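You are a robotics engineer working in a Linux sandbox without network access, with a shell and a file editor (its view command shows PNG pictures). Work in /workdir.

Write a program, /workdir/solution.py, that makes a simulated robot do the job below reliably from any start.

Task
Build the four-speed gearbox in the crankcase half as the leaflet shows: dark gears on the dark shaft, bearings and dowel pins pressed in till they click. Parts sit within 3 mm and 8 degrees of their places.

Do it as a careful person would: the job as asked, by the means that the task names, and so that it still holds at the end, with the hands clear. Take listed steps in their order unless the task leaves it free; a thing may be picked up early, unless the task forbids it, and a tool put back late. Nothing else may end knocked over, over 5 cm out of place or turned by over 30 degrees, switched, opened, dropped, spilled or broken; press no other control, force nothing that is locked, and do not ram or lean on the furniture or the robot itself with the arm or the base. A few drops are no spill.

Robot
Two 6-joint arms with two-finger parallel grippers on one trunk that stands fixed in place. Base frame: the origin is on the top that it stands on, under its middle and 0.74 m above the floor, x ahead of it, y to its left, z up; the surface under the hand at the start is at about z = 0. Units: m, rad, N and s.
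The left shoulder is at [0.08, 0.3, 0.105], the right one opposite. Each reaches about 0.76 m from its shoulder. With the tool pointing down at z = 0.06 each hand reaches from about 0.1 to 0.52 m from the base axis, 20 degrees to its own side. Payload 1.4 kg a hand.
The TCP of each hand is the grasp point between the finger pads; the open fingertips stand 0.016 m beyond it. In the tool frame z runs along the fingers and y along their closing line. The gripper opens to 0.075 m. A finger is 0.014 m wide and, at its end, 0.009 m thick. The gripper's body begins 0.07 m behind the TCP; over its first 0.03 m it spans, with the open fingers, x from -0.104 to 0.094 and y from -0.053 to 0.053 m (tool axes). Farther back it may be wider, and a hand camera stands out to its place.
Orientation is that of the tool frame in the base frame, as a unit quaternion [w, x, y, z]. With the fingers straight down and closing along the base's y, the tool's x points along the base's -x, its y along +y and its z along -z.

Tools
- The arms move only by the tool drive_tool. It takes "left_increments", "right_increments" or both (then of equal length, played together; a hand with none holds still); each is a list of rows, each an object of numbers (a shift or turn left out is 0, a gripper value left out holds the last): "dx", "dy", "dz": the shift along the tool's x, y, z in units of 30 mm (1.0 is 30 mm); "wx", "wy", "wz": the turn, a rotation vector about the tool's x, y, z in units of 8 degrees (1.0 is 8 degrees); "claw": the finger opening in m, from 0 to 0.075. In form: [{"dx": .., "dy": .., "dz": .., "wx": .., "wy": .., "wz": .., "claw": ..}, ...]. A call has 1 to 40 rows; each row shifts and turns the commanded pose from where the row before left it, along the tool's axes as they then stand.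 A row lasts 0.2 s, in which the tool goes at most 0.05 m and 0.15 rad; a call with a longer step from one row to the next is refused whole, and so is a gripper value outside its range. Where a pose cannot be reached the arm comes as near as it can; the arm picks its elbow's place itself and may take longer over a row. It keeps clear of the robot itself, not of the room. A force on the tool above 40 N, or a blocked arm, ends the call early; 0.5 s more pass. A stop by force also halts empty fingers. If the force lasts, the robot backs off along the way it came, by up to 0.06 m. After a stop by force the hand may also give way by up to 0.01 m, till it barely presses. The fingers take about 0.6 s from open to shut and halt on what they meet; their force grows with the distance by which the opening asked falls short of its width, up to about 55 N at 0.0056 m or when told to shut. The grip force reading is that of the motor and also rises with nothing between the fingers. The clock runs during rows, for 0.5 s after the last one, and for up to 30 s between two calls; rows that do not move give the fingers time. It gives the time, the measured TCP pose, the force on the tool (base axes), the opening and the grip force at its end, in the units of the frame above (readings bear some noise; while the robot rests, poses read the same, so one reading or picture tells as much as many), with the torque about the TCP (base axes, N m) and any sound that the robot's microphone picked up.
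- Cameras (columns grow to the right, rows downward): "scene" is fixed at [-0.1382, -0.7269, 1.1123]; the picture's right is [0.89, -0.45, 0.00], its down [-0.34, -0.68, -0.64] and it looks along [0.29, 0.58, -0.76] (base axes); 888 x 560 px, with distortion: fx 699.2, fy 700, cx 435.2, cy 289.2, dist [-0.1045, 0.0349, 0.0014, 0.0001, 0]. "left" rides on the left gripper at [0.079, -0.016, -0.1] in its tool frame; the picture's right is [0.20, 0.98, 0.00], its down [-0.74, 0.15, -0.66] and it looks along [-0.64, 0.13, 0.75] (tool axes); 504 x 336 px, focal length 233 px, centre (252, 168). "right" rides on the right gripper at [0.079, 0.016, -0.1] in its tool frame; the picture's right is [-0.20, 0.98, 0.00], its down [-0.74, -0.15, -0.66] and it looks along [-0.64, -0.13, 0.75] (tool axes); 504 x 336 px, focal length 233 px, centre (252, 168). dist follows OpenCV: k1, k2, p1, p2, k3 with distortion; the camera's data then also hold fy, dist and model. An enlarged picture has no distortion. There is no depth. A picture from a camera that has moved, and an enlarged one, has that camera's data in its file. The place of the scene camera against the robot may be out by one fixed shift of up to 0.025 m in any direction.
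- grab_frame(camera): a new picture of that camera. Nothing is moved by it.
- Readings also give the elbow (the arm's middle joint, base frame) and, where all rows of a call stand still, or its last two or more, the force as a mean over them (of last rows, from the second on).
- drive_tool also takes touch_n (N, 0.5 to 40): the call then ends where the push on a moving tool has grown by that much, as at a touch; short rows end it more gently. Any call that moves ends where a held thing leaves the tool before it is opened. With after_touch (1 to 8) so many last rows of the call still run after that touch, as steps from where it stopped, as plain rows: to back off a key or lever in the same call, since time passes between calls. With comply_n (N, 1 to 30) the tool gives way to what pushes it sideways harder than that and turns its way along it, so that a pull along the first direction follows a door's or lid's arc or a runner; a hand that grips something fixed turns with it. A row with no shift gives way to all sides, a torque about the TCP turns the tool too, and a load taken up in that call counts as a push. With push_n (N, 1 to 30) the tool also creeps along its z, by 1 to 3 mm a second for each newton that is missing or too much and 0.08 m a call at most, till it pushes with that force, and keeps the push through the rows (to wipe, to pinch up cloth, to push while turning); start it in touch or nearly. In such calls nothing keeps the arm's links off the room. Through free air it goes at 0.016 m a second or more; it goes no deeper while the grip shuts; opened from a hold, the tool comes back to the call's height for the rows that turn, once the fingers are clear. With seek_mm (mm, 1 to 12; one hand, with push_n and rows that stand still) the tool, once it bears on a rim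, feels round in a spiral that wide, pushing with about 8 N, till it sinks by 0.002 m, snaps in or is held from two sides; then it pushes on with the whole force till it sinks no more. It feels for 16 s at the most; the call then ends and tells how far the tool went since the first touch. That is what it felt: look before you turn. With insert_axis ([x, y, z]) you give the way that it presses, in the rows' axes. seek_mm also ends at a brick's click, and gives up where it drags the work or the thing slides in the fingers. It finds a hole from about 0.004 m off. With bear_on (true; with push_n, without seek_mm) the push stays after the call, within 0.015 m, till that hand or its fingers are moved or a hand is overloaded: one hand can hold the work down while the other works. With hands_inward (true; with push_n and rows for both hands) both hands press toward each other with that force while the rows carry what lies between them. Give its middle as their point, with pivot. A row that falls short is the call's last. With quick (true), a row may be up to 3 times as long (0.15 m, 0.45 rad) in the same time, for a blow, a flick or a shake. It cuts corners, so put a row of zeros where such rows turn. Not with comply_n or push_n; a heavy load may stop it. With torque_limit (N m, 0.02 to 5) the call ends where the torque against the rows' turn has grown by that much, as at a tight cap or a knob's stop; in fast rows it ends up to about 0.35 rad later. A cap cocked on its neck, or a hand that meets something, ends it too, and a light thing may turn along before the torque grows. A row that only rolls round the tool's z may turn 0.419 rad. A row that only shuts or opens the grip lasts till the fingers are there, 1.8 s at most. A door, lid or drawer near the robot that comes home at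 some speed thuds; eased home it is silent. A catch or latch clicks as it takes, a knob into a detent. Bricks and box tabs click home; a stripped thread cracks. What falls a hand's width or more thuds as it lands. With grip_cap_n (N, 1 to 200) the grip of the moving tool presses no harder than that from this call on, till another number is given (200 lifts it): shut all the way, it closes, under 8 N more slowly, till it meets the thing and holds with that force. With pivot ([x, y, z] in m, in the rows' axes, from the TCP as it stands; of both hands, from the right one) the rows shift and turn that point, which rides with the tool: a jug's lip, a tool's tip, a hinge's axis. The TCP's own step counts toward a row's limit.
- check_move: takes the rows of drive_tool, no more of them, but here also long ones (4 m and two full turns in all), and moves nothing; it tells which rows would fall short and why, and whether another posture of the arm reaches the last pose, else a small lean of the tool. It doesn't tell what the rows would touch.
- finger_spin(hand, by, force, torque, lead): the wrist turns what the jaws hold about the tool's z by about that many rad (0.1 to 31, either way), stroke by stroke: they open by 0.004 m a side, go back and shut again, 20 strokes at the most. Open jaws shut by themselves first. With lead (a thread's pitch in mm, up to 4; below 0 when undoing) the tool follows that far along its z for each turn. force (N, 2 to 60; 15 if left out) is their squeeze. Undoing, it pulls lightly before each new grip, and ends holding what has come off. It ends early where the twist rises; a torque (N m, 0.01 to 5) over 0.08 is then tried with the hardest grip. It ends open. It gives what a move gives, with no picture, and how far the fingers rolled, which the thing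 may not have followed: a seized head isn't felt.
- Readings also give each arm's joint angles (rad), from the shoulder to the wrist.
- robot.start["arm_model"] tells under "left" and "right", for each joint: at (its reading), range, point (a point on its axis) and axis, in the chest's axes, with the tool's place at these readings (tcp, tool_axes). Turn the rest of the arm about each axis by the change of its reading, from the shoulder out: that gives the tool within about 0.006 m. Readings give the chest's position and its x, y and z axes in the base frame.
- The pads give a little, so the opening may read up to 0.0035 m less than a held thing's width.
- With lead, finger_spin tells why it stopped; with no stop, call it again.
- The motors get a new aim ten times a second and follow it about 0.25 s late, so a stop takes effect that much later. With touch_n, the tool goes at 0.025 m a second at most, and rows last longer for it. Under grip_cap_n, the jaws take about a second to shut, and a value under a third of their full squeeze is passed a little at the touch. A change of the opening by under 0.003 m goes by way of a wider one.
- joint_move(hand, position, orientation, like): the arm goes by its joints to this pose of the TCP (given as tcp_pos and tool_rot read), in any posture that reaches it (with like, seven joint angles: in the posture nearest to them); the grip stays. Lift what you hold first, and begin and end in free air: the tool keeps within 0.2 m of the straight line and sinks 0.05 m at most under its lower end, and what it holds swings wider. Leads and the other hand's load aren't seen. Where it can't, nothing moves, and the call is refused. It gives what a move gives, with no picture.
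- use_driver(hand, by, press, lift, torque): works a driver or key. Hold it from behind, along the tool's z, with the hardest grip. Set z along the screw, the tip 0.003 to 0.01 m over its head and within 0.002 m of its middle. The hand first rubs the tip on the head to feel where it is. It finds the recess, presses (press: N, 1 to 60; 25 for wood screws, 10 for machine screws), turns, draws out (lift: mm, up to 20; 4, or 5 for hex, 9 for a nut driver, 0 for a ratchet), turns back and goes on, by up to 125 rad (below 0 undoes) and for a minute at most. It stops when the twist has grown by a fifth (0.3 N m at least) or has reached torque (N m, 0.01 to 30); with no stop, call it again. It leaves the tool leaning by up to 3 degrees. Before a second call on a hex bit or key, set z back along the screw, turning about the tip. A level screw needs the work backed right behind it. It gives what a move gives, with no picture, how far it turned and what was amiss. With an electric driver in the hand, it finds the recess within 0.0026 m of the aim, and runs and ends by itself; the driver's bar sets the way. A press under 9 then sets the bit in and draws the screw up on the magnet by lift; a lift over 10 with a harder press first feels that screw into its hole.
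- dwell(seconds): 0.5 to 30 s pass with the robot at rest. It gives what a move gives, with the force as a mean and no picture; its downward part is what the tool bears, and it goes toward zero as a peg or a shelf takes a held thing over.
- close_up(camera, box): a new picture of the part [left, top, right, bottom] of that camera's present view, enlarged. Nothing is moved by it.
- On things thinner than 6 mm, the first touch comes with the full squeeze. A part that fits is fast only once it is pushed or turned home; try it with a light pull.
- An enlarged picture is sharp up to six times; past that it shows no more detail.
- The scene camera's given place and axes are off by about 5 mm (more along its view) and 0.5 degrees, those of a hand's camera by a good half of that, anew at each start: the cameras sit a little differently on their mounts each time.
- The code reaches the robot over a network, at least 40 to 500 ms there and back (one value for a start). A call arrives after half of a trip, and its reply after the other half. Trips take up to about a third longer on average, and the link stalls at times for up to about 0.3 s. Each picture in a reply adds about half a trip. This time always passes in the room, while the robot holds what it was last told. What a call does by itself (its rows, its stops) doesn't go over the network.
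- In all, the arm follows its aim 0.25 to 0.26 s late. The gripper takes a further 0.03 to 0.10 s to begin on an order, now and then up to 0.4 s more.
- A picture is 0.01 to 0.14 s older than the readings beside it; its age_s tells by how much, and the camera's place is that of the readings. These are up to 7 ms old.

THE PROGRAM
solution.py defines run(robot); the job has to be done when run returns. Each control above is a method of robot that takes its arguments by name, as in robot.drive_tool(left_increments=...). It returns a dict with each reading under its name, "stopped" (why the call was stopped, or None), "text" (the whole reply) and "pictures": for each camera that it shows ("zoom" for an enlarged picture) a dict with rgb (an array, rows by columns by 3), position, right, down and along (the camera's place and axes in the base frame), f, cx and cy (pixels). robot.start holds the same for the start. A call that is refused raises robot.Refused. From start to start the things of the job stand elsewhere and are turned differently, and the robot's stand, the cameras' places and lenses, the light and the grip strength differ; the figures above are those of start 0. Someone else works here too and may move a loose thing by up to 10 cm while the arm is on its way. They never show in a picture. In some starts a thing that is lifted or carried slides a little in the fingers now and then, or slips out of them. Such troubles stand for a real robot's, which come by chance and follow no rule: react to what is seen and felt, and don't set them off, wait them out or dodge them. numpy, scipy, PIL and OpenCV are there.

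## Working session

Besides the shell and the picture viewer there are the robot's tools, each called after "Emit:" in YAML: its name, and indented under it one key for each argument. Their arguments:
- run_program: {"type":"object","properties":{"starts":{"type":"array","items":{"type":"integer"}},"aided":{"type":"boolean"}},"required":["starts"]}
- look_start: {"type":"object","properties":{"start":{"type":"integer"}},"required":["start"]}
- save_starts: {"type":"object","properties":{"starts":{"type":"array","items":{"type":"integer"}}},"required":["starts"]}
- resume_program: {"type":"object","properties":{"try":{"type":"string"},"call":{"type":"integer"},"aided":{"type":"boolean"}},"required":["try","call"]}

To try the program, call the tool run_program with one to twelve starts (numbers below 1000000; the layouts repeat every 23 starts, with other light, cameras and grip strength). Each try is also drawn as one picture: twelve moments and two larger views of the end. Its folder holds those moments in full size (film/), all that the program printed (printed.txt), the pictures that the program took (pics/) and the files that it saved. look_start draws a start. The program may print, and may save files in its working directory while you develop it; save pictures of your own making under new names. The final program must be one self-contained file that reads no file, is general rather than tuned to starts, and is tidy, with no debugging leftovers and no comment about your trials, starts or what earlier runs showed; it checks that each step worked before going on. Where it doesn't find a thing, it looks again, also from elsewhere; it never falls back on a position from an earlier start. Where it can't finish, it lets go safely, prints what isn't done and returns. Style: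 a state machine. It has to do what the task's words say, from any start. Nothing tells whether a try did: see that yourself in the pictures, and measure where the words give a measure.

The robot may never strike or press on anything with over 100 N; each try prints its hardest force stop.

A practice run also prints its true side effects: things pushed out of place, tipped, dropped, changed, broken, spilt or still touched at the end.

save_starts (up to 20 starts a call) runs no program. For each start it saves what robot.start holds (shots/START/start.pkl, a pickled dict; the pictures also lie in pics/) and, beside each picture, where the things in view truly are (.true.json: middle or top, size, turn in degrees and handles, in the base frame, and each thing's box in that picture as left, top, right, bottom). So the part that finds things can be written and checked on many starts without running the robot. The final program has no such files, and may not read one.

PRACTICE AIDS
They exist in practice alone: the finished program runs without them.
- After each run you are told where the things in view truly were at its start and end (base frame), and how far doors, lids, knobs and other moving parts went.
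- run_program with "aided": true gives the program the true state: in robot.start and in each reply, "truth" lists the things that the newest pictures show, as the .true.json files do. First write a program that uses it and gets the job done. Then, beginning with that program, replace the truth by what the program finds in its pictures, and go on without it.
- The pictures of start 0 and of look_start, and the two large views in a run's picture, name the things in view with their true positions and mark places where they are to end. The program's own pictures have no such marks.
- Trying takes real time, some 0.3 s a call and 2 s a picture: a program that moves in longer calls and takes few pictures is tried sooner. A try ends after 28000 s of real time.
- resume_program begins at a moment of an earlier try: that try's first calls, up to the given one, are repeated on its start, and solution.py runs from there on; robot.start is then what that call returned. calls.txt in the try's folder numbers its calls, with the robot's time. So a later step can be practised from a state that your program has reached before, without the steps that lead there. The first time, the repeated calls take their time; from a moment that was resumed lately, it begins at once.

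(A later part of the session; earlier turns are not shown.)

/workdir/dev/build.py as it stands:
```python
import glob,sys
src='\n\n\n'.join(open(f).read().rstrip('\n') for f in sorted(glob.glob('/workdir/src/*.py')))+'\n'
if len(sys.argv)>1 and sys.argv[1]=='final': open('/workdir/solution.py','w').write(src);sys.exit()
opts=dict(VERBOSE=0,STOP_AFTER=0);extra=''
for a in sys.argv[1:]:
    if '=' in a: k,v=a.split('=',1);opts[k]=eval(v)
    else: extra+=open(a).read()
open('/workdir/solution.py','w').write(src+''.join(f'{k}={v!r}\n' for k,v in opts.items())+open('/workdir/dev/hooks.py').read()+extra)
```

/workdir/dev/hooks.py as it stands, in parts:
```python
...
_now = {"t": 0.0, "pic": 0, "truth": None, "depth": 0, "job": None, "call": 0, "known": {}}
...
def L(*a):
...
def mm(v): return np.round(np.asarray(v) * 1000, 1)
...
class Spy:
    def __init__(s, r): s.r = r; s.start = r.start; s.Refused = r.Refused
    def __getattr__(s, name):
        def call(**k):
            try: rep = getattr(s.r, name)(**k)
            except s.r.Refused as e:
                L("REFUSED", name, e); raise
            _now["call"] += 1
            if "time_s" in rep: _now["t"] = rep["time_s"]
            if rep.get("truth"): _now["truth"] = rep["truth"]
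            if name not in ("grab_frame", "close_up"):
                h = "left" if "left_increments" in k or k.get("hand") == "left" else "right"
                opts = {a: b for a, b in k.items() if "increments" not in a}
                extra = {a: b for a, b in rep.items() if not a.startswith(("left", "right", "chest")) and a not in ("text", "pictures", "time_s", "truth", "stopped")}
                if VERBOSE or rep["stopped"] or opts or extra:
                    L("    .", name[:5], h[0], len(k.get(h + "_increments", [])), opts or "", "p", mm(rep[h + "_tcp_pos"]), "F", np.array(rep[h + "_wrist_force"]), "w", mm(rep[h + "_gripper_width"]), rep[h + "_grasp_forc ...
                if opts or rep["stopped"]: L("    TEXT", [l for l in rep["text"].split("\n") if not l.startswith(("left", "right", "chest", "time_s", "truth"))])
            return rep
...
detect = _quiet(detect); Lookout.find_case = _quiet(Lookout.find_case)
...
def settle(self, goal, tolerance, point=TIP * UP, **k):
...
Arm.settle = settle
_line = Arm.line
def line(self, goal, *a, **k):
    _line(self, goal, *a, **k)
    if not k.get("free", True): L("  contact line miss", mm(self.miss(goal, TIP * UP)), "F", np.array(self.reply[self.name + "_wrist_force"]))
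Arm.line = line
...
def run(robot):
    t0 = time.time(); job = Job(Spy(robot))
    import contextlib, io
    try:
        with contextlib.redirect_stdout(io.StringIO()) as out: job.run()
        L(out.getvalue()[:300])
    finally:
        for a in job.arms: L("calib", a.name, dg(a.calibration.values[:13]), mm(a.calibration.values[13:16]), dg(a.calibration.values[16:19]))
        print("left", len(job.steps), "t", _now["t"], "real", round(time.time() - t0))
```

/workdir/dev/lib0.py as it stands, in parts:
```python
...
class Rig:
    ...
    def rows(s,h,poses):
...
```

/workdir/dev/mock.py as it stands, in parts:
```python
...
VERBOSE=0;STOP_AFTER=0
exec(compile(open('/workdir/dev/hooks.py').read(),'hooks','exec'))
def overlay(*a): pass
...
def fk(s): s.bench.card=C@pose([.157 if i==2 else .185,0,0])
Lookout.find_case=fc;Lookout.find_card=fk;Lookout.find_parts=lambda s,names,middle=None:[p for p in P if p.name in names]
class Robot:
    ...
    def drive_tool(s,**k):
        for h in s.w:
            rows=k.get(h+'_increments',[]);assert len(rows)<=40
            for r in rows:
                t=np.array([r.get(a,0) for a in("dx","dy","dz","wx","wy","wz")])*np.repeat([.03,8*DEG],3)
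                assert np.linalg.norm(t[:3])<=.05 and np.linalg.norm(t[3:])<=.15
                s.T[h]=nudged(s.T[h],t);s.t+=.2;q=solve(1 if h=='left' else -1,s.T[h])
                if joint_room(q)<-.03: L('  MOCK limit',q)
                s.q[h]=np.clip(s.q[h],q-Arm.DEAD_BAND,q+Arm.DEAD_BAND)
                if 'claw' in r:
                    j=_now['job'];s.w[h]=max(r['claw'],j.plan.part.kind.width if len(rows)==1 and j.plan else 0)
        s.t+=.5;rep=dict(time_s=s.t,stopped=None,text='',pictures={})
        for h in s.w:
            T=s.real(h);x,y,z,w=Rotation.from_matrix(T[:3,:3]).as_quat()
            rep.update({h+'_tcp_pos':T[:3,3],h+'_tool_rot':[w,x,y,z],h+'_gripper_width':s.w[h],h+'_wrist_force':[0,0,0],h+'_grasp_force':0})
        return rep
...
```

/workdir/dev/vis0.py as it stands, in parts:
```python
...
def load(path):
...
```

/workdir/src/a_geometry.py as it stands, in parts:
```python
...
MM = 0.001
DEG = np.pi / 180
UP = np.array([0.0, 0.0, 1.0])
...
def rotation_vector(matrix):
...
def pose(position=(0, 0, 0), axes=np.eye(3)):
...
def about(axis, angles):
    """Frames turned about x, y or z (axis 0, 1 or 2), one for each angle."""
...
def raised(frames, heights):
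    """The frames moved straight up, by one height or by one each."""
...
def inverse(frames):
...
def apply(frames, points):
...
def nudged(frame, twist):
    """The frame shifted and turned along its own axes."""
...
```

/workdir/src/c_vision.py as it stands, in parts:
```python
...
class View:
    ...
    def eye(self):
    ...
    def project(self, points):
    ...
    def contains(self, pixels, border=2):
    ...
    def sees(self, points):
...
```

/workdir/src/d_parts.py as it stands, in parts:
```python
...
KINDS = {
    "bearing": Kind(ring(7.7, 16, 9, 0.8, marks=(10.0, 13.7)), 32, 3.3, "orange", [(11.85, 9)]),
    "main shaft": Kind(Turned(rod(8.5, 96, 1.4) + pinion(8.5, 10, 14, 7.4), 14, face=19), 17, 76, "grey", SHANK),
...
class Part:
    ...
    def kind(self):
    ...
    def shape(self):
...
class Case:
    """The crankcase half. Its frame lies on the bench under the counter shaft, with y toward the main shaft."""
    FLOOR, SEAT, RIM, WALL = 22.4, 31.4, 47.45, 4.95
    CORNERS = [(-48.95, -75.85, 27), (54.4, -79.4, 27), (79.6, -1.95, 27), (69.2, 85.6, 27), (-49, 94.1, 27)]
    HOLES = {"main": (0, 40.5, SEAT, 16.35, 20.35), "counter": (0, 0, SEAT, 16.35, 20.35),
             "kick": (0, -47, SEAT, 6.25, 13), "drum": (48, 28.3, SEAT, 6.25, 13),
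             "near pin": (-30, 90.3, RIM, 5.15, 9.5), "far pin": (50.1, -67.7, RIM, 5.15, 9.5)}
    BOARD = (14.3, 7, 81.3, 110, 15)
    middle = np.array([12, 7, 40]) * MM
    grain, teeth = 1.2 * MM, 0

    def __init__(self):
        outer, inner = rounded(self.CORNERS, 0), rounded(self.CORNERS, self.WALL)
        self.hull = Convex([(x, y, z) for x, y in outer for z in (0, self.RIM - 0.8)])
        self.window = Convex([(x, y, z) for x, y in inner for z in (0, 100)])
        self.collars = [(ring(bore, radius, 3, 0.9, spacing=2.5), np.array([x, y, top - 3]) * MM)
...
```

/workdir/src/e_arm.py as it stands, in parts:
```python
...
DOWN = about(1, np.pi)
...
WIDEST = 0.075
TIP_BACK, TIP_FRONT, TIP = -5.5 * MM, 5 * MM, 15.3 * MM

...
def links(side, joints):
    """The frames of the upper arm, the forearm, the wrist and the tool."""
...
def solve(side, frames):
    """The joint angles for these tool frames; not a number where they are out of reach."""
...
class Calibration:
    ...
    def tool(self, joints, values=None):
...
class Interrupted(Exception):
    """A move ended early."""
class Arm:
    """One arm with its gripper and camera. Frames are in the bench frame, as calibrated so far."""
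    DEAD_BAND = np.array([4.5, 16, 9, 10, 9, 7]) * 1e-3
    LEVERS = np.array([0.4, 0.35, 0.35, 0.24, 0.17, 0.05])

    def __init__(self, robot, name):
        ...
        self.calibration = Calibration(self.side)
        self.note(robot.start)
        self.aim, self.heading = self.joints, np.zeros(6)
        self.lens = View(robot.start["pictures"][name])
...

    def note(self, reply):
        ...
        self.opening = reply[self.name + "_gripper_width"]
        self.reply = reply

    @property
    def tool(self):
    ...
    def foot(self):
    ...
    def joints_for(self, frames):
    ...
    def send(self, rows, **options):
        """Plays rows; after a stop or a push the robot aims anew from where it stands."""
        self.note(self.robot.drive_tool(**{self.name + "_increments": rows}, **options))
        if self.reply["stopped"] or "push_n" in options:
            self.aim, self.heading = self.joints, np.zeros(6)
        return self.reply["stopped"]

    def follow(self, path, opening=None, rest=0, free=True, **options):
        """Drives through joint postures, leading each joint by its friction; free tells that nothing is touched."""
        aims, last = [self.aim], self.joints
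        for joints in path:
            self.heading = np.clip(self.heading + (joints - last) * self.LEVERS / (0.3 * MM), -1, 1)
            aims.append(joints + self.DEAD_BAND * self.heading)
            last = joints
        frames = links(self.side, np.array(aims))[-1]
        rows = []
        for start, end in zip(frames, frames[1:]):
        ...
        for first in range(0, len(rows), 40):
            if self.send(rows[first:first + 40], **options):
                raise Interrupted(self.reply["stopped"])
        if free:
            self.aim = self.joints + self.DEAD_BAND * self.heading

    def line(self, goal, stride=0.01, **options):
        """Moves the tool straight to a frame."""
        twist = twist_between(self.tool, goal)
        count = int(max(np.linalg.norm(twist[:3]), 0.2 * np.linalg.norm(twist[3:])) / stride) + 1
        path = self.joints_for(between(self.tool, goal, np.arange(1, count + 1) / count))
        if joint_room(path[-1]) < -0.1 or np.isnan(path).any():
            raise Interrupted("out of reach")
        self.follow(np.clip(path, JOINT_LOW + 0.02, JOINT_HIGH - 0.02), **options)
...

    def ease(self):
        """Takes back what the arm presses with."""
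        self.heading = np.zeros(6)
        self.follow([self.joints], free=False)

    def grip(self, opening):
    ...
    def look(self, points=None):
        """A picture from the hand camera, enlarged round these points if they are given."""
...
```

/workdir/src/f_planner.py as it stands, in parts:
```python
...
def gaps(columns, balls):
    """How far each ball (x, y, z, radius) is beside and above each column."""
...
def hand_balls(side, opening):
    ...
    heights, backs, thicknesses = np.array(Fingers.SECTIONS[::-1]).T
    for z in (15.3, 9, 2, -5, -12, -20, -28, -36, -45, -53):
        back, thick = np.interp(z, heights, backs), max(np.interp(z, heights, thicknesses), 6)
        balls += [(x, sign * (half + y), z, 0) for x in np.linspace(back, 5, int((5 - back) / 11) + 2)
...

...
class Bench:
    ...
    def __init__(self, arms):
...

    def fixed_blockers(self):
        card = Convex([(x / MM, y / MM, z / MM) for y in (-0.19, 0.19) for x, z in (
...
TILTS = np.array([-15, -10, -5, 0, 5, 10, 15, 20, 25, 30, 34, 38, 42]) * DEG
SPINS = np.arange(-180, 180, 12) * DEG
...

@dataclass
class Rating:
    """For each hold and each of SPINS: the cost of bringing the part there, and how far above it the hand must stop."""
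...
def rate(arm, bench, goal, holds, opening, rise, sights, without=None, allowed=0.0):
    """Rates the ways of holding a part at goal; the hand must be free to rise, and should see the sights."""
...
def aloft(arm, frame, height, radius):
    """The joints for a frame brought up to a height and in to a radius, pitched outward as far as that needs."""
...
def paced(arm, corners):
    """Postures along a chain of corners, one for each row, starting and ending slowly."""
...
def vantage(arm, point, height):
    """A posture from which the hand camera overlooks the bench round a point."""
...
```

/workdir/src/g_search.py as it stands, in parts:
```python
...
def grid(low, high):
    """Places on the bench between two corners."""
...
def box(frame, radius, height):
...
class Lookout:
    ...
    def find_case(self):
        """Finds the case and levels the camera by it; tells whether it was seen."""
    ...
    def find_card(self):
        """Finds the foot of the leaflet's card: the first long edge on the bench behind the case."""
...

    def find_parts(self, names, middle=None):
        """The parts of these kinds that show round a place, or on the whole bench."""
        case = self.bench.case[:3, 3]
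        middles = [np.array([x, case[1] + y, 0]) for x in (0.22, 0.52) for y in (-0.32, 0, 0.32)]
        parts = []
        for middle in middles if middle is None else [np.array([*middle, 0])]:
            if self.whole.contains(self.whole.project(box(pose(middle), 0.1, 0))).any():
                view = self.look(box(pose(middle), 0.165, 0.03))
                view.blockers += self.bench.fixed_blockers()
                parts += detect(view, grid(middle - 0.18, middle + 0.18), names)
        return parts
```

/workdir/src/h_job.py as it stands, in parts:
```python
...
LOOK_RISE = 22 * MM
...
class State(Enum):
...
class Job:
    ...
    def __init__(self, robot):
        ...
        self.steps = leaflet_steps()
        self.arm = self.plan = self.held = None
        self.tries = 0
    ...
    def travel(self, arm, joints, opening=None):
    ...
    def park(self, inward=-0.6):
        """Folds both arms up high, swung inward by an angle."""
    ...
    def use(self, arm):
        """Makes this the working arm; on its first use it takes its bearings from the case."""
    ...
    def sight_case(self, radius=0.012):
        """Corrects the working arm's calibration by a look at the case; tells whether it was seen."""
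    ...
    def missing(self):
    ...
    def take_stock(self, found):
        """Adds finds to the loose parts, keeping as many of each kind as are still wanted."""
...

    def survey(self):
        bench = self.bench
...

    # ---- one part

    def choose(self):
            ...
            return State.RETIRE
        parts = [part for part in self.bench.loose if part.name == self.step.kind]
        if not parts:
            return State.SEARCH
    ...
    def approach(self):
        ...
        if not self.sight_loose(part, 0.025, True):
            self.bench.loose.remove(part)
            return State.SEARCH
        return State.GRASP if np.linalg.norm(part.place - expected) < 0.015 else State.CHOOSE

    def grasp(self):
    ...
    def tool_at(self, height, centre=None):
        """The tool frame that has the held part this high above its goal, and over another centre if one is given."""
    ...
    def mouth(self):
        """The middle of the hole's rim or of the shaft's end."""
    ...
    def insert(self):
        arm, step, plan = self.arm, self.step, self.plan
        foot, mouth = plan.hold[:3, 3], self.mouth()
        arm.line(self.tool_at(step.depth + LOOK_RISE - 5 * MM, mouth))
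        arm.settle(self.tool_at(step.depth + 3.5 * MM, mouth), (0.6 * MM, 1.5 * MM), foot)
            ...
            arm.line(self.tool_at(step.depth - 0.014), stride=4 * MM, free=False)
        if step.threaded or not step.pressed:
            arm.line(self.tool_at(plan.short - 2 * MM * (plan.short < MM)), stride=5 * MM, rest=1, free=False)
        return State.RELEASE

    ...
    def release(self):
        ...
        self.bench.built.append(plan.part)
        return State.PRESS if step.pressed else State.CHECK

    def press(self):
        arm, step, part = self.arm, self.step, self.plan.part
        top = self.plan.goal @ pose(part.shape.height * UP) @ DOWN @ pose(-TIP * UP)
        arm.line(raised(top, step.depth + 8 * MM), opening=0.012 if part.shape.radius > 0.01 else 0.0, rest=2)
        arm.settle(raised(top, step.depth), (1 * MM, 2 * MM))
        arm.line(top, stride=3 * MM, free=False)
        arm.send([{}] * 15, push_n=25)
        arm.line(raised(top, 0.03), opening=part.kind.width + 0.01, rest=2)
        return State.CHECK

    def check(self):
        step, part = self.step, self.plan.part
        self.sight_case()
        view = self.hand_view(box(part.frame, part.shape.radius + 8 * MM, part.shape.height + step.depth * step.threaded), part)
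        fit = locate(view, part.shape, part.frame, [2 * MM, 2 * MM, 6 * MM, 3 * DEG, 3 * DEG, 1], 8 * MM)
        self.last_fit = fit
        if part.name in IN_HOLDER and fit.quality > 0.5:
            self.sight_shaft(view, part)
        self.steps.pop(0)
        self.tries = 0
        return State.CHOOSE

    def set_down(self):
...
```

```bash
cd /workdir && grep -hE "TOUCH|contact|case|EXC" runs/009_start0/log.txt runs/009_start2/log.txt | cut -c1-200; sed -n '/plan/,$p' runs/009_start2/log.txt | cut -c1-250 | tail -62
```

```text
  15   62.0   case [378.8 124.7   0. ] card [563.8  94.7   0. ] missing ['bearing', 'kick shaft', 'red bright gear', 'spacer ring', 'bronze bush']
  23   77.2   contact line miss [-0.1 -0.7  5. ] F [ 1.  -1.5  6.2]
  24   77.2 TOUCH 0 tool z in part 16.9 row [-0.0024, -0.0045, -1.0] tip centre 1.6
  29   87.0   contact line miss [-0.8 -0.1  5.7] F [ 0.7 -1.6  8.8]
  30   87.0 TOUCH 10 tool z in part 17.7 row [-0.1807, -0.0055, -0.9835] tip centre 2.6
  35   96.8   contact line miss [0.2 0.3 6.3] F [-1.6  0.3  6.3]
  36   96.8 TOUCH 20 tool z in part 17.6 row [-0.3497, -0.0027, -0.9368] tip centre 3.3
  41  106.7   contact line miss [ 0.6 -0.   7.1] F [-3.8 -3.2 10.4]
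  42  106.7 TOUCH 35 tool z in part 16.9 row [-0.5731, -0.0037, -0.8195] tip centre 4.3
  43  109.1   case [378.8 124.7   0. ] card [563.8  94.7   0. ] missing ['bearing', 'kick shaft', 'red bright gear', 'spacer ring', 'bronze bush']
  15   61.6   case [ 349.7 -281.5    0. ] card [ 504.7 -241.5    0. ] missing ['bearing', 'bronze bush', 'dowel pin']
  23   76.5   contact line miss [1.3 0.8 7.2] F [1.5 0.4 6.2]
  24   76.5 TOUCH -15 tool z in part 17.8 row [0.2571, -0.0054, -0.9664] tip centre 3.1
  29   85.6   contact line miss [ 0.7 -0.6  4.8] F [ 1.6 -0.7  8.1]
  30   85.6 TOUCH 0 tool z in part 16.6 row [0.006, -0.0102, -0.9999] tip centre 1.3
  35   94.2   contact line miss [ 0.3 -0.7  5.5] F [ 1.1 -1.3  8.8]
  36   94.2 TOUCH 10 tool z in part 17.3 row [-0.1673, -0.005, -0.9859] tip centre 2.2
  41  102.7   contact line miss [ 0.8 -2.1  6.2] F [ 0.7 -1.  10. ]
  42  102.7 TOUCH 20 tool z in part 17.4 row [-0.342, -0.0042, -0.9397] tip centre 3.0
  47  111.7   contact line miss [-2.7 -4.9  6.3] F [ -0.8 -12.2  20.5]
  48  111.7 TOUCH 35 tool z in part 16.5 row [-0.5624, -0.0012, -0.8269] tip centre 3.9
  66  141.1   contact line miss [0.9 0.5 3.2] F [ 0.  -0.5  5.3]
  73  150.0   contact line miss [-2.6  0.2  2.4] F [ 0.8 -0.2  3. ]
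  77  155.4   case [ 349.7 -281.5    0. ] card [ 504.7 -241.5    0. ] missing ['bearing', 'bronze bush', 'dowel pin']
  51  120.3   fit bearing q0.87 n249 d [ 3.1 -2.7 -0.2] [-0.2  0.3  1.1] at [ 238.1 -194.    -0.6] z [0.3 0.2]
  51  120.3    truth [ 246. -211.    5.] tilt 0 z [0. 9.]
  51  120.3 GRASP 
  52  122.3     . drive r 3  p [ 247.1 -221.5   32.6] F [ 0.8  0.5 -0.2] w 45.9 0.0  
  52  122.3   settle True 1 [ 0.7 -1.1 -1. ]
  53  123.6     . drive r 3  p [ 247.5 -220.2   24.2] F [ 0.3 -0.7  1.2] w 45.9 0.0  
  54  123.6   fit bearing q0.84 n241 d [-0.7  1.3 -0.2] [-0.1  0.3  0.3] at [ 236.4 -191.9   -0.2] z [0.3 0. ]
  55  125.3     . drive r 2  p [ 244.5 -219.5   19.6] F [0.2 0.  0.7] w 45.9 0.1  
  56  126.4     . drive r 2  p [ 244.5 -220.    20.6] F [-1.6 -0.7 -0.9] w 45.9 0.1  
  57  127.5     . drive r 2  p [ 245.4 -219.7   21.3] F [-0.4 -0.2 -0.8] w 45.9 0.1  
  57  127.5   settle True 3 [-0.3 -0.2 -0.1]
  58  128.6     . drive r 1  p [ 245.6 -219.8   21.2] F [-1.5 -0.6 -0.6] w 29.9 55.9  
  59  130.3     . drive r 5  p [ 246.6 -220.    44.3] F [-0.1 -0.1 -1.8] w 29.9 55.8  
  60  130.3   fit bearing q0.89 n207 d [ 0.6 -0.5 -0.1] [-0.2 -0.1 -4.8] at [ 237.8 -192.8   23.6] z [-0.5 -0.1]
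  60  130.3   hold [ 0.8  0.  21. ] [-9.8  0.1] w 29.9
  60  130.3 CARRY 
  61  135.4     . drive r 19  p [ 358.3 -256.    74.6] F [0.1 0.9 0.5] w 29.9 56.3  
  62  135.4   fit Case q0.78 n606 d [-0.4  0.2  2.5] [-0.2  0.3 -0.1] at [ 349.3 -281.3    2.5] z [0.3 0.2]
  63  135.4   fit bearing q0.71 n204 d [-0.1  0.2  0.2] [-0.   0.2 14.3] at [ 350.2 -238.7   52.4] z [ 0.2 -0.5]
  63  135.4   hold [ 1.   0.  20.8] [-10.    0.2] w 29.9
  63  135.4 INSERT 
  64  137.7     . drive r 1  p [ 356.4 -258.3   70.4] F [ 1.8  0.3 -0.8] w 29.9 56.2  
  65  139.0     . drive r 3  p [ 357.4 -258.    58. ] F [1.  0.7 0.4] w 29.9 55.5  
  65  139.0   settle True 1 [ 0.5 -0.1  1.1]
  66  141.1     . drive r 7  p [ 357.8 -257.4   49.8] F [ 0.  -0.5  5.3] w 29.9 56.1  
  66  141.1   contact line miss [0.9 0.5 3.2] F [ 0.  -0.5  5.3]
  66  141.1   height 5.2
  66  141.1 RELEASE 
  67  142.0     . drive r 1  p [ 357.8 -257.4   49.7] F [-0.8  1.1  1.6] w 29.9 55.5  
  68  143.1     . drive r 1  p [ 358.  -257.4   49.9] F [-1.1  0.6 -1.1] w 39.8 0.3  
  69  144.6     . drive r 4  p [ 357.6 -257.4   70.8] F [ 0.2 -0.5 -1.2] w 39.8 0.0  
  69  144.6 PRESS 
  70  146.5     . drive r 6  p [ 357.6 -258.5   66.1] F [-1.2  0.1 -0.6] w 12.1 0.1  
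  71  147.6     . drive r 2  p [ 361.1 -257.7   60.1] F [-0.3  0.9  0.8] w 12.1 0.0  
  72  148.7     . drive r 2  p [ 359.  -257.9   58.2] F [ 2.1  0.2 -0.3] w 12.1 0.0  
  72  148.7   settle True 2 [ 0.8 -0.1 -0.4]
  73  150.0     . drive r 3  p [ 355.6 -257.7   52.2] F [ 0.8 -0.2  3. ] w 12.1 0.0  
  73  150.0   contact line miss [-2.6  0.2  2.4] F [ 0.8 -0.2  3. ]
  74  153.7     . drive r 15 {'push_n': 25} p [ 354.8 -257.    50.6] F [-0.3 -3.5 24.7] w 12.2 0.8  {'heard': 'snap'}
  74  153.7     TEXT ['heard: snap']
  75  155.4     . drive r 5  p [ 368.2 -253.1   51.4] F [-0.3 -0.7  7.5] w 42.2 0.0  
  75  155.4 CHECK 
  76  155.4   fit Case q0.73 n590 d [-1.2  0.5  0.2] [-0.   0.8  0.2] at [ 348.5 -281.     0.2] z [0.8 0. ]
  77  155.4   fit bearing q0.49 n194 d [-0.2  1.   0.8] [-0.7  0.2 -5.4] at [ 349.8 -240.    23.2] z [0.7 0.1]
  77  155.4    truth [ 360. -258.   31.] tilt 0 z [26. 35.]
  77  155.4 CHOOSE ('bearing', 'counter')
  77  155.4 SEARCH 
  77  155.4   case [ 349.7 -281.5    0. ] card [ 504.7 -241.5    0. ] missing ['bearing', 'bronze bush', 'dowel pin']
  77  155.4    main shaft [ 433. -440.] 107; counter shaft [ 435. -496.] 109; kick shaft [ 374. -694.] 90; white bright gear [160. -31.] 258; red bright gear [290. 101.] 197; red dark gear [380. -85.] 72; yellow bright gear [448. -78.] 145; yellow da
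  77  155.4 RETIRE 
  78  161.0     . drive r 19  p [ 258.9 -428.   374.7] F [-0.1  0.5 -3.2] w 42.6 0.0  
  78  161.0 Not done: bearing (counter).
Not done: main shaft (main).
Not done: counter shaft (counter).
Not done: white bright gear (counter).
Not done: kick shaft (kick).
Not done: red dark gear (main).
Not done: red bright gear (counter).
Not done: yellow dark gear (main).
Not done: yellow bright gear (count
  78  161.0 calib left [0. 0. 0. 0. 0. 0. 0. 0. 0. 0. 0. 0. 0.] [0. 0. 0.] [0. 0. 0.]
  78  161.0 calib right [-0.   0.1 -0.1 -6.5 -0.4  2.   0.1  0.1 -0.2 -0.2 -0.1  0.1  0.7] [-38.2  14.9  -2.3] [ 0.  -0.5 -0. ]
```

```bash
cd /workdir && cat > dev/k3.py <<'EOF'
from common import *
def jac(side,q):
    T=links(side,q)[-1];J=[]
    for e in np.eye(6):
        T2=links(side,q+1e-6*e)[-1];J.append(np.r_[T2[:3,3]-T[:3,3],rotation_vector(T2[:3,:3]@T[:3,:3].T)]/1e-6)
    return np.array(J).T
X=[];Y=[]
for r in glob.glob('runs/006_*')+glob.glob('runs/005_*'):
    for l in pickle.load(open(r+'/log.pkl','rb')):
        if l['name']!='drive_tool': continue
        for h,side in(('left',1),('right',-1)):
            if h+'_increments' not in l['args']: continue
            s=l['state'];w,x,y,z=s[h+'_tool_rot'];q=solve(side,pose(s[h+'_tcp_pos'],Rotation.from_quat([x,y,z,w]).as_matrix()));qc=solve(side,pose(*l['cmd'][h]))
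            X.append(qc-q);Y.append(-jac(side,q).T@np.r_[s[h+'_wrist_force'],s[h+'_wrist_torque']])
X=np.array(X);Y=np.array(Y);print(len(X))
for j in range(6):
    k=abs(X[:,j])<.04;p=np.polyfit(X[k,j],Y[k,j],1);print(j,p,np.std(X[k,j])*1000,np.std(Y[k,j]-np.polyval(p,X[k,j])))
EOF
python3 dev/k3.py
```

```text
Traceback (most recent call last):
  File "/workdir/dev/k3.py", line 9, in <module>
    for l in pickle.load(open(r+'/log.pkl','rb')):
                         ~~~~^^^^^^^^^^^^^^^^^^^
FileNotFoundError: [Errno 2] No such file or directory: 'runs/006_start0/log.pkl'
```

```bash
cd /workdir && ls runs/006_start0; cat dev/e4.py; sed -i "s#glob.glob('runs/006_\*')+##" dev/k3.py; python3 dev/k3.py
```

```text
L.pkl
calls.txt
film
film.png
pics
printed.txt
solution.py
def run(robot):
    g=Rig(robot);h='right';L=[]
    def rec(tag):
        p,R=g.pose(h);L.append((tag,g.last['time_s'],ik(h,*g.cmd[h]),ik(h,p,R),Q(g.last,h),g.last[h+'_wrist_force']))
    def setq(*qs):
        g.call('drive_tool',**{h+'_increments':g.rows(h,[fk(h,q) for q in qs])})
    try:
        q0=ik(h,np.array([.38,-.3,.16]),toolR(0,15))
        g.goq(h,q0-.08,hold=0);rec('pre');g.goq(h,q0,hold=0);rec('A')
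        for t in (.5,1,2,4,8): g.call('dwell',seconds=t);rec('A')
        for i in range(1,22): setq(q0-.003*i);rec('B')
        for i in range(1,22): setq(q0-.063+.003*i);rec('B2')
        d=np.array([.006,.02,.02,.013,.011,.011])
        for amp in (.5,.8,1.,1.1,1.2,1.4,1.7):
            for n in (1,3):
                for s in (-1,1):
                    q=ik(h,*g.pose(h));setq(q);rec('c0');setq(*[q+s*amp*d]*n,q);rec(f'C {amp*s} {n}')
        for k in range(4):
            q=q0+(-1)**k*.004*k
            setq(*[q+(-1)**(i//2)*d*a for i,a in enumerate(np.repeat(np.r_[np.linspace(1.8,.8,11),0],2))]);rec('D')
    finally: pickle.dump(L,open('L.pkl','wb'))
139
0 [ 5.93 -0.02] 8.015915557406876 0.18041039023269423
1 [-8.42 -0.04] 13.560075217370068 0.24338613494896333
2 [19.98 -0.05] 14.21902254920221 0.4651568586489986
3 [-3.59 -0.15] 14.059879001432982 0.3932993838587916
4 [-0.51  0.01] 7.76280836154967 0.11221666078984875
5 [ 2.39 -0.01] 8.493503586503662 0.036116940427337645
```

```bash
cd /workdir && python3 - <<'EOF'
def sub(p,*pairs):
    s=open(p).read()
    for a,b in pairs:
        assert a in s,(p,a);s=s.replace(a,b)
    open(p,'w').write(s)
sub('src/d_parts.py',("22.4, 31.4, 47.45, 4.95","26.0, 35.0, 51.0, 4.95"),("81.3, 110, 15)","81.3, 110, 19)"),("[12, 7, 40]","[12, 7, 43]"),
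 ('32, 3.3, "orange"','32, 3.5, "orange"'))
sub('src/e_arm.py',("-5.5 * MM, 5 * MM, 15.3 * MM","-6.5 * MM, 5.3 * MM, 16.7 * MM"),
('''    LEVERS =''','''    STIFFNESS = np.array([80, 80, 80, 40, 15, 15.0])
    LEVERS ='''),
('''        self.reply = reply
''','''        self.force = np.array(reply.get(self.name + "_mean force") or reply[self.name + "_wrist_force"])
        self.clicked = self.clicked or "snap" in str(reply.get("heard")) or "click" in str(reply.get("heard"))
'''),
('''        self.note(robot.start)
''','''        self.clicked = False
        self.note(robot.start)
'''),
('''        """Plays rows; after a stop or a push the robot aims anew from where it stands."""
        self.note(self.robot.drive_tool(**{self.name + "_increments": rows}, **options))
        if self.reply["stopped"] or "push_n" in options:
            self.aim, self.heading = self.joints, np.zeros(6)
        return self.reply["stopped"]

    def follow(self, path, opening=None, rest=0, free=True, **options):
        """Drives through joint postures, leading each joint by its friction; free tells that nothing is touched."""
        aims, last = [self.aim], self.joints
        for joints in path:
            self.heading = np.clip(self.heading + (joints - last) * self.LEVERS / (0.3 * MM), -1, 1)
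            aims.append(joints + self.DEAD_BAND * self.heading)
            last = joints
        frames = links(self.side, np.array(aims))[-1]
''','''        reply = self.robot.drive_tool(**{self.name + "_increments": rows}, **options)
        self.note(reply)
        if reply["stopped"]:
            self.aim, self.heading = self.joints, np.zeros(6)
            raise Interrupted(reply["stopped"])

    def command(self, aims, opening=None, rest=0, **options):
        """Takes the commanded pose through these joint postures."""
        frames = links(self.side, np.array([self.aim, *aims]))[-1]
'''),
('''            if self.send(rows[first:first + 40], **options):
                raise Interrupted(self.reply["stopped"])
        if free:
''','''            self.send(rows[first:first + 40], **options)

    def follow(self, path, opening=None, rest=0, free=True, **options):
        """Drives through joint postures, leading each joint by its friction; free tells that nothing is touched."""
        aims, last = [], self.joints
        for joints in path:
            self.heading = np.clip(self.heading + (joints - last) * self.LEVERS / (0.3 * MM), -1, 1)
            aims.append(joints + self.DEAD_BAND * self.heading)
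            last = joints
        self.command(aims, opening, rest, **options)
        if free:
'''),
('''    def ease(self):
        """Takes back what the arm presses with."""
        self.heading = np.zeros(6)
        self.follow([self.joints], free=False)
''','''    def bear(self, newtons):
        """Stretches the soft joints so that the fingertips press straight down with this force."""
        tips = apply(links(self.side, self.joints + 1e-6 * np.vstack([np.zeros(6), np.eye(6)]))[-1], TIP * UP)
        change = (tips[1:] - tips[0]) / 1e-6 @ (self.force - newtons * UP) / self.STIFFNESS
        self.command(self.aim + np.outer([0.33, 0.67, 1], change), rest=1)

    def ease(self):
        """Takes back what the arm presses with."""
        self.heading = np.zeros(6)
        self.command([self.joints])
        for _ in range(3):
            if np.linalg.norm(self.force) > 5:
                self.bear(0)
        self.aim = self.joints

    def press(self):
        """Presses down ever harder till something clicks; tells whether it did."""
        for newtons in (10, 17, 23, 28, 33):
            if not self.clicked:
                self.bear(newtons)
        self.ease()
        return self.clicked
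'''))
sub('src/f_planner.py',("for z in (15.3, 9, 2,","for z in (TIP / MM, 9, 2,"),("back, thick = np.interp(z, heights, backs), max(np.interp(z, heights, thicknesses), 6)","back, thick = np.interp(z, heights, backs) - 1, max(np.interp(z, heights, thicknesses), 7)"),
('''@dataclass
class Rating''','''def pressing_holds(kind):
    """The same for a part that the lowest edge of the fingertips touches in the middle of its top."""
    edges = np.interp(TILTS, [-4 * DEG, 4 * DEG], [TIP_BACK, TIP_FRONT])
    return np.array([inverse(pose(kind.shape.height * UP) @ about(1, -tilt) @ DOWN @ pose([-edge, 0, -TIP]))
                     for tilt, edge in zip(TILTS, edges)])


@dataclass
class Rating'''))
sub('src/g_search.py',('''    def find_parts(self, names, middle=None):
        """The parts of these kinds that show round a place, or on the whole bench."""
        case = self.bench.case[:3, 3]
        middles = [np.array([x, case[1] + y, 0]) for x in (0.22, 0.52) for y in (-0.32, 0, 0.32)]
        parts = []
        for middle in middles if middle is None else [np.array([*middle, 0])]:
            if self.whole.contains(self.whole.project(box(pose(middle), 0.1, 0))).any():
                view = self.look(box(pose(middle), 0.165, 0.03))
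                view.blockers += self.bench.fixed_blockers()
                parts += detect(view, grid(middle - 0.18, middle + 0.18), names)
        return parts
''','''    def tiles(self):
        """Enlarged views that cover the bench round the case, each with its middle."""
        for middle in (np.array([x, self.bench.case[1, 3] + y, 0]) for x in (0.22, 0.52) for y in (-0.32, 0, 0.32)):
            if self.whole.contains(self.whole.project(box(pose(middle), 0.1, 0))).any():
                view = self.look(box(pose(middle), 0.165, 0.03))
                view.blockers += self.bench.fixed_blockers()
                yield view, middle
'''))
s=open('src/h_job.py').read()
a=s.index("    def survey(self):");b=s.index("    # ---- one part")
s=s[:a]+'''    def hand_tiles(self, middles):
        """Views from the nearer hand over these places, each with its middle."""
        for middle in middles:
            self.use(min(self.arms, key=lambda arm: np.linalg.norm(middle - arm.foot[:3, 3]) - 0.12 * (arm is self.arm)))
            near_case = np.linalg.norm(middle - self.bench.case[:3, 3]) < 0.25
            self.travel(self.arm, vantage(self.arm, middle, 0.18 if near_case else 0.15), WIDEST)
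            view = self.arm.look(box(pose(middle), 0.11, 0.05))
            view.blockers += self.bench.fixed_blockers()
            yield view, middle

    def rounds(self):
        """Ever wider rounds of views: where a part was lost, from the scene camera, and from the hands."""
        if self.clue is not None:
            yield self.hand_tiles([self.clue])
        for inward in self.SWINGS[:2]:
            self.park(inward)
            yield self.lookout.tiles()
        middles = [np.array([x, self.bench.case[1, 3] + y, 0]) for x in (0.17, 0.35, 0.53)
                   for y in (-0.36, -0.18, 0, 0.18, 0.36)]
        while middles:
            gains = [np.sum(np.linalg.norm(self.unseen - middle, axis=1) < 0.11) for middle in middles]
            yield self.hand_tiles([middles.pop(int(np.argmax(gains)))])

    def survey(self):
        for arm in self.arms:
            arm.follow(paced(arm, [arm.joints, aloft(arm, arm.tool, 0.15, 1.0)]))
        for inward in self.SWINGS:
            self.park(inward)
            if self.lookout.find_case():
                self.lookout.find_card()
                return State.SEARCH
        return State.RETIRE

    def search(self):
        case = self.bench.case[:3, 3]
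        places = grid((0.1, case[1] - 0.45), (0.62, case[1] + 0.42))[::5, ::5].reshape(-1, 3)
        columns = self.bench.columns()[1:]
        self.unseen = places[gaps(columns, np.c_[places, np.zeros(len(places))])[0].min(1) > 0.01]
        for views in self.rounds():
            found = []
            for view, middle in views:
                found += detect(view, grid(middle - 0.18, middle + 0.18), self.missing())
                self.unseen = self.unseen[~(view.sees(self.unseen) & view.sees(self.unseen + 0.02 * UP))]
            self.take_stock(found)
            if not self.missing():
                break
        self.clue = None
        return State.RETIRE if self.step.kind in self.missing() and not self.candidates() else State.CHOOSE

    def candidates(self):
        return [part for part in self.bench.loose if part.name == self.step.kind]

'''+s[b:]
a=s.index("    def press(self):");b=s.index("    def check(self):")
s=s[:a]+'''    def press(self):
        step, part, bench = self.step, self.plan.part, self.bench
        holds, opening = pressing_holds(part.kind), 0.012 if part.shape.radius > 0.01 else 0.0
        goal = bench.case @ step.spot
        sights = apply(goal, [part.shape.height * UP])
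        ratings = [rate(arm, bench, goal, holds, opening, step.depth + LOOK_RISE, sights, part, 3 * MM) for arm in self.arms]
        costs = np.array([rating.cost + (TILTS[:, None] / (12 * DEG)) ** 2 + 3 * (arm is not self.arm)
                          for arm, rating in zip(self.arms, ratings)])
        which, hold, spin = np.unravel_index(np.argmin(costs), costs.shape)
        arm, frame = self.arms[which], goal @ about(2, SPINS[spin]) @ inverse(holds[hold])
        self.use(arm)
        self.travel(arm, arm.joints_for(raised(frame, step.depth + 0.012)), opening)
        self.sight_case()
        arm.settle(raised(frame, step.depth), (1 * MM, 2 * MM))
        arm.line(frame, stride=3 * MM, free=False)
        arm.clicked = False
        arm.press()
        arm.line(raised(frame, 0.015))
        arm.line(raised(frame, 0.035), opening=part.kind.width + 0.012, rest=2)
        return State.CHECK

'''+s[b:]
s=s.replace("        parts = [part for part in self.bench.loose if part.name == self.step.kind]\n        if not parts:","        parts = self.candidates()\n        if not parts:")
s=s.replace("self.arm = self.plan = self.held = None","self.arm = self.plan = self.held = self.clue = self.unseen = None")
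s=s.replace('''            self.bench.loose.remove(part)
            return State.SEARCH
''','''            self.bench.loose.remove(part)
            self.clue = np.array([*expected, 0])
            return State.SEARCH
''')
s=s.replace('''        if step.threaded or not step.pressed:
            arm.line(self.tool_at(plan.short - 2 * MM * (plan.short < MM)), stride=5 * MM, rest=1, free=False)
''','''        if not step.pressed:
            arm.line(self.tool_at(plan.short - 2 * MM * (plan.short < MM)), stride=5 * MM, rest=1, free=False)
        elif plan.short < 2 * MM:
            arm.press()
''').replace('''        foot, mouth = plan.hold[:3, 3], self.mouth()
''','''        foot, mouth, arm.clicked = plan.hold[:3, 3], self.mouth(), False
''').replace("return State.PRESS if step.pressed else State.CHECK","return State.PRESS if step.pressed and not self.arm.clicked else State.CHECK")
open('src/h_job.py','w').write(s)
sub('dev/hooks.py',('''np.array(self.reply[self.name + "_wrist_force"])''','self.force'),
('''    def __init__(s, r): s.r = r; s.start = r.start; s.Refused = r.Refused
''','''    def __init__(s, r):
        s.r = r; s.start = r.start; s.Refused = r.Refused; s.cmd = {h: s.P(r.start, h) for h in ("left", "right")}; s.rec = []
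    def P(s, rep, h):
        w, x, y, z = rep[h + "_tool_rot"]; return pose(rep[h + "_tcp_pos"], Rotation.from_quat([x, y, z, w]).as_matrix())
'''),
('''                opts = {''','''                for r_ in k.get(h + "_increments", []): s.cmd[h] = nudged(s.cmd[h], np.array([r_.get(a, 0) for a in ("dx", "dy", "dz", "wx", "wy", "wz")]) * np.repeat([.03, 8 * DEG], 3))
                s.rec.append((_now["call"], h, s.cmd[h], s.P(rep, h), rep[h + "_wrist_force"], rep[h + "_wrist_torque"], rep["stopped"]))
                opts = {'''),
('''        for a in job.arms: L("calib"''','''        pickle.dump(job.robot.rec, open("rec.pkl", "wb"))
        for a in job.arms: L("calib"'''),
('''_line = Arm.line''','''_bear = Arm.bear
def bear(self, n): _bear(self, n); L("  bear", n, self.force, mm(self.tool[:3, 3]), self.clicked)
Arm.bear = bear
_line = Arm.line'''))
sub('dev/mock.py',("Lookout.find_parts=lambda s,names,middle=None:[p for p in P if p.name in names]","detect=lambda v,g,names:[p for p in P if p.name in names]"),("-22.4" if 0 else "h+'_wrist_force':[0,0,0]","h+'_wrist_force':[0,0,0],'heard':'snap'"))
sub('src/f_planner.py',("    def fixed_blockers","    def fixed_blockers"))
EOF
sed -i 's/s.t+=.5;rep=dict(time_s=s.t,stopped=None,text=.., *pictures={})/&/' dev/mock.py; sed -i "s/,'heard':'snap'//; s/rep=dict(time_s=s.t,/rep=dict(**({'heard':'snap'} if len(rows)==4 or len(k.get('left_increments',[]))==4 else {}),time_s=s.t,/" dev/mock.py
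python3 dev/mock.py 0 & python3 dev/mock.py 2; wait; grep -hE "EXC|MOCK" /tmp/mock[02]/log.txt | cut -c1-170; python3 dev/build.py VERBOSE=1
```

```text
left 19 t 1.3 real 0
left 19 t 1.1 real 0
   1    1.3   EXC KeyError('left_wrist_torque') ['survey:276', 'follow:193', 'command:184', 'send:162', 'call:32']
   1    1.1   EXC KeyError('left_wrist_torque') ['survey:276', 'follow:193', 'command:184', 'send:162', 'call:32']Traceback (most recent call last):
  File "/workdir/dev/mock.py", line 56, in <module>
    run(Robot())
    ~~~^^^^^^^^^
  File "hooks", line 121, in run
  File "/workdir/src/h_job.py", line 125, in run
    state = getattr(self, state.name.lower())()
  File "hooks", line 94, in w
  File "/workdir/src/h_job.py", line 276, in survey
    arm.follow(paced(arm, [arm.joints, aloft(arm, arm.tool, 0.15, 1.0)]))
    ~~~~~~~~~~^^^^^^^^^^^^^^^^^^^^^^^^^^^^^^^^^^^^^^^^^^^^^^^^^^^^^^^^^^^
  File "/workdir/src/e_arm.py", line 193, in follow
    self.command(aims, opening, rest, **options)
    ~~~~~~~~~~~~^^^^^^^^^^^^^^^^^^^^^^^^^^^^^^^^
  File "/workdir/src/e_arm.py", line 184, in command
    self.send(rows[first:first + 40], **options)
    ~~~~~~~~~^^^^^^^^^^^^^^^^^^^^^^^^^^^^^^^^^^^
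  File "/workdir/src/e_arm.py", line 162, in send
    reply = self.robot.drive_tool(**{self.name + "_increments": rows}, **options)
  File "hooks", line 32, in call
    s.q[h]=solve(1 if h=='left' else -1,s.T[h])
    
KeyError: 'left_wrist_torque'
Traceback (most recent call last):
  File "/workdir/dev/mock.py", line 56, in <module>
    run(Robot())
    ~~~^^^^^^^^^
  File "hooks", line 121, in run
  File "/workdir/src/h_job.py", line 125, in run
    state = getattr(self, state.name.lower())()
  File "hooks", line 94, in w
  File "/workdir/src/h_job.py", line 276, in survey
    arm.follow(paced(arm, [arm.joints, aloft(arm, arm.tool, 0.15, 1.0)]))
    ~~~~~~~~~~^^^^^^^^^^^^^^^^^^^^^^^^^^^^^^^^^^^^^^^^^^^^^^^^^^^^^^^^^^^
  File "/workdir/src/e_arm.py", line 193, in follow
    self.command(aims, opening, rest, **options)
    ~~~~~~~~~~~~^^^^^^^^^^^^^^^^^^^^^^^^^^^^^^^^
  File "/workdir/src/e_arm.py", line 184, in command
    self.send(rows[first:first + 40], **options)
    ~~~~~~~~~^^^^^^^^^^^^^^^^^^^^^^^^^^^^^^^^^^^
  File "/workdir/src/e_arm.py", line 162, in send
    reply = self.robot.drive_tool(**{self.name + "_increments": rows}, **options)
  File "hooks", line 32, in call
    s.q[h]=solve(1 if h=='left' else -1,s.T[h])
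    
KeyError: 'left_wrist_torque'
```

```bash
cd /workdir && sed -i "s/h+'_wrist_force':\[0,0,0\]/h+'_wrist_force':[0,0,0],h+'_wrist_torque':[0,0,0]/" dev/mock.py; python3 dev/mock.py 0 & python3 dev/mock.py 2; wait; grep -hE "EXC|MOCK" /tmp/mock[02]/log.txt | cut -c1-170; python3 dev/build.py VERBOSE=1
```

```text
left 0 t 581.3999999999959 real 27
left 1 t 537.6999999999897 real 30
```

Emit:
run_program:
  starts: [0,2,4]
  aided: true

```text
start 0: the program ran to its end; ended at 683 s after 382 calls; force stops 0; side effects: none; picture: runs/010_start0/film.png
truly, at the start (base frame, m): dark main shaft middle [0.454, -0.117, 0.054], turned -103.0 degrees; bright counter shaft middle [0.442, -0.17, 0.054], turned -103.0 degrees; shift drum middle [0.491, 0.189, 0.041], turned 25.0 degrees; kick starter shaft middle [0.128, -0.043, 0.055], turned -97.0 degrees; white-ringed bright gear middle [0.428, 0.307, 0.008], turned 132.0 degrees; red-ringed bright gear middle [0.2, 0.047, 0.008], turned -175.0 degrees; red-ringed dark gear middle [0.488, 0.405, 0.008], turned -76.0 degrees; yellow-ringed bright gear middle [0.221, 0.172, 0.008], turned -97.0 degrees; yellow-ringed dark gear middle [0.314, 0.418, 0.008], turned 12.0 degrees; blue-ringed bright gear middle [0.218, 0.43, 0.008], turned -145.0 degrees; blue-ringed dark gear middle [0.232, 0.308, 0.008], turned -35.0 degrees; spacer ring middle [0.245, -0.255, 0.005], turned 31.0 degrees; bronze bush middle [0.127, -0.142, 0.007], turned 177.0 degrees; spacer ring middle [0.175, -0.056, 0.005], turned 90.0 degrees; bronze bush middle [0.198, -0.154, 0.007], turned -169.0 degrees; shaft bearing middle [0.252, -0.108, 0.005], turned -18.0 degrees
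truly, at the end (base frame, m): dark main shaft middle [0.36, 0.142, 0.074], turned -79.0 degrees; bright counter shaft middle [0.36, 0.102, 0.074], turned -52.0 degrees; shift drum middle [0.491, 0.189, 0.041], turned 25.0 degrees; kick starter shaft middle [0.36, 0.055, 0.081], turned -61.0 degrees; white-ringed bright gear middle [0.36, 0.102, 0.043], turned 84.0 degrees; red-ringed bright gear middle [0.36, 0.102, 0.058], turned 160.0 degrees; red-ringed dark gear middle [0.36, 0.142, 0.058], turned -172.0 degrees; yellow-ringed bright gear middle [0.221, 0.172, 0.008], turned -97.0 degrees; yellow-ringed dark gear middle [0.314, 0.418, 0.008], turned 12.0 degrees; blue-ringed bright gear middle [0.218, 0.43, 0.008], turned -145.0 degrees; blue-ringed dark gear middle [0.232, 0.308, 0.008], turned -35.0 degrees; spacer ring middle [0.245, -0.255, 0.005], turned 31.0 degrees; spacer ring middle [0.175, -0.056, 0.005], turned 90.0 degrees; bronze bush middle [0.198, -0.154, 0.007], turned -169.0 degrees; shaft bearing middle [0.36, 0.102, 0.031], turned -42.0 degrees; dowel pin middle [0.504, 0.027, 0.011], turned 135.0 degrees
left 11 t 683.0 real 811

start 2: the program ran to its end; ended at 331 s after 196 calls; force stops 0; side effects: none; picture: runs/010_start2/film.png
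truly, at the start (base frame, m): dark main shaft middle [0.444, -0.455, 0.054], turned -88.0 degrees; bright counter shaft middle [0.446, -0.51, 0.054], turned -88.0 degrees; shift drum middle [0.219, -0.521, 0.041], turned 49.0 degrees; kick starter shaft middle [0.385, -0.704, 0.055], turned 8.0 degrees; white-ringed bright gear middle [0.167, -0.051, 0.008], turned -150.0 degrees; red-ringed bright gear middle [0.298, 0.084, 0.008], turned 122.0 degrees; red-ringed dark gear middle [0.389, -0.103, 0.008], turned 167.0 degrees; yellow-ringed bright gear middle [0.458, -0.095, 0.008], turned -120.0 degrees; yellow-ringed dark gear middle [0.326, -0.073, 0.008], turned -33.0 degrees; blue-ringed bright gear middle [0.222, -0.275, 0.008], turned 25.0 degrees; blue-ringed dark gear middle [0.213, -0.151, 0.008], turned 86.0 degrees; spacer ring middle [0.266, -0.34, 0.005], turned 173.0 degrees; bronze bush middle [0.234, -0.425, 0.007], turned -176.0 degrees; spacer ring middle [0.535, -0.679, 0.005], turned -105.0 degrees; bronze bush middle [0.126, -0.424, 0.007], turned 70.0 degrees; shaft bearing middle [0.246, -0.211, 0.005], turned 117.0 degrees
truly, at the end (base frame, m): dark main shaft middle [0.36, -0.258, 0.074], turned -64.0 degrees; bright counter shaft middle [0.36, -0.298, 0.074], turned -65.0 degrees; shift drum middle [0.219, -0.521, 0.041], turned 49.0 degrees; kick starter shaft middle [0.385, -0.704, 0.055], turned 8.0 degrees; white-ringed bright gear middle [0.209, -0.07, 0.008], turned -172.0 degrees; red-ringed bright gear middle [0.298, 0.084, 0.008], turned 122.0 degrees; red-ringed dark gear middle [0.389, -0.103, 0.008], turned 167.0 degrees; yellow-ringed bright gear middle [0.458, -0.095, 0.008], turned -120.0 degrees; yellow-ringed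 dark gear middle [0.326, -0.073, 0.008], turned -33.0 degrees; blue-ringed bright gear middle [0.222, -0.275, 0.008], turned 25.0 degrees; blue-ringed dark gear middle [0.213, -0.151, 0.008], turned 86.0 degrees; spacer ring middle [0.266, -0.34, 0.005], turned 173.0 degrees; bronze bush middle [0.234, -0.425, 0.007], turned -176.0 degrees; spacer ring middle [0.535, -0.679, 0.005], turned -105.0 degrees; shaft bearing middle [0.36, -0.298, 0.031], turned 103.0 degrees; dowel pin middle [0.551, -0.493, 0.011], turned 12.0 degrees
left 15 t 330.5 real 436

start 4: the program ran to its end; ended at 259 s after 127 calls; force stops 0; side effects: gb bearing1 is still touched; picture: runs/010_start4/film.png
truly, at the start (base frame, m): dark main shaft middle [0.476, -0.053, 0.054], turned -89.0 degrees; bright counter shaft middle [0.477, -0.108, 0.054], turned -89.0 degrees; shift drum middle [0.119, -0.101, 0.041], turned -146.0 degrees; kick starter shaft middle [0.581, -0.193, 0.055], turned -110.0 degrees; white-ringed bright gear middle [0.409, 0.305, 0.008], turned -2.0 degrees; red-ringed bright gear middle [0.217, 0.245, 0.008], turned -157.0 degrees; red-ringed dark gear middle [0.329, 0.335, 0.008], turned 62.0 degrees; yellow-ringed bright gear middle [0.236, 0.368, 0.008], turned 105.0 degrees; yellow-ringed dark gear middle [0.292, -0.043, 0.008], turned 16.0 degrees; blue-ringed bright gear middle [0.411, 0.454, 0.008], turned -55.0 degrees; blue-ringed dark gear middle [0.409, 0.382, 0.008], turned 68.0 degrees; spacer ring middle [0.203, 0.022, 0.005], turned -148.0 degrees; bronze bush middle [0.376, -0.137, 0.007], turned 28.0 degrees; spacer ring middle [0.21, -0.195, 0.005], turned 159.0 degrees; bronze bush middle [0.663, -0.238, 0.007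], turned -107.0 degrees; shaft bearing middle [0.224, 0.153, 0.005], turned 92.0 degrees
truly, at the end (base frame, m): dark main shaft middle [0.476, -0.053, 0.054], turned -89.0 degrees; bright counter shaft middle [0.477, -0.108, 0.054], turned -89.0 degrees; shift drum middle [0.119, -0.101, 0.041], turned -146.0 degrees; kick starter shaft middle [0.581, -0.193, 0.055], turned -110.0 degrees; white-ringed bright gear middle [0.409, 0.305, 0.008], turned -2.0 degrees; red-ringed bright gear middle [0.217, 0.245, 0.008], turned -157.0 degrees; red-ringed dark gear middle [0.329, 0.335, 0.008], turned 62.0 degrees; yellow-ringed bright gear middle [0.236, 0.368, 0.008], turned 105.0 degrees; yellow-ringed dark gear middle [0.292, -0.043, 0.008], turned 16.0 degrees; blue-ringed bright gear middle [0.411, 0.454, 0.008], turned -55.0 degrees; blue-ringed dark gear middle [0.409, 0.382, 0.008], turned 68.0 degrees; spacer ring middle [0.203, 0.022, 0.005], turned -148.0 degrees; bronze bush middle [0.376, -0.137, 0.007], turned 28.0 degrees; spacer ring middle [0.21, -0.195, 0.005], turned 159.0 degrees; bronze bush middle [0.663, -0.238, 0.007], turned -107.0 degrees; shaft bearing middle [0.36, 0.142, 0.031], turned 93.0 degrees
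left 18 t 258.4 real 336
```

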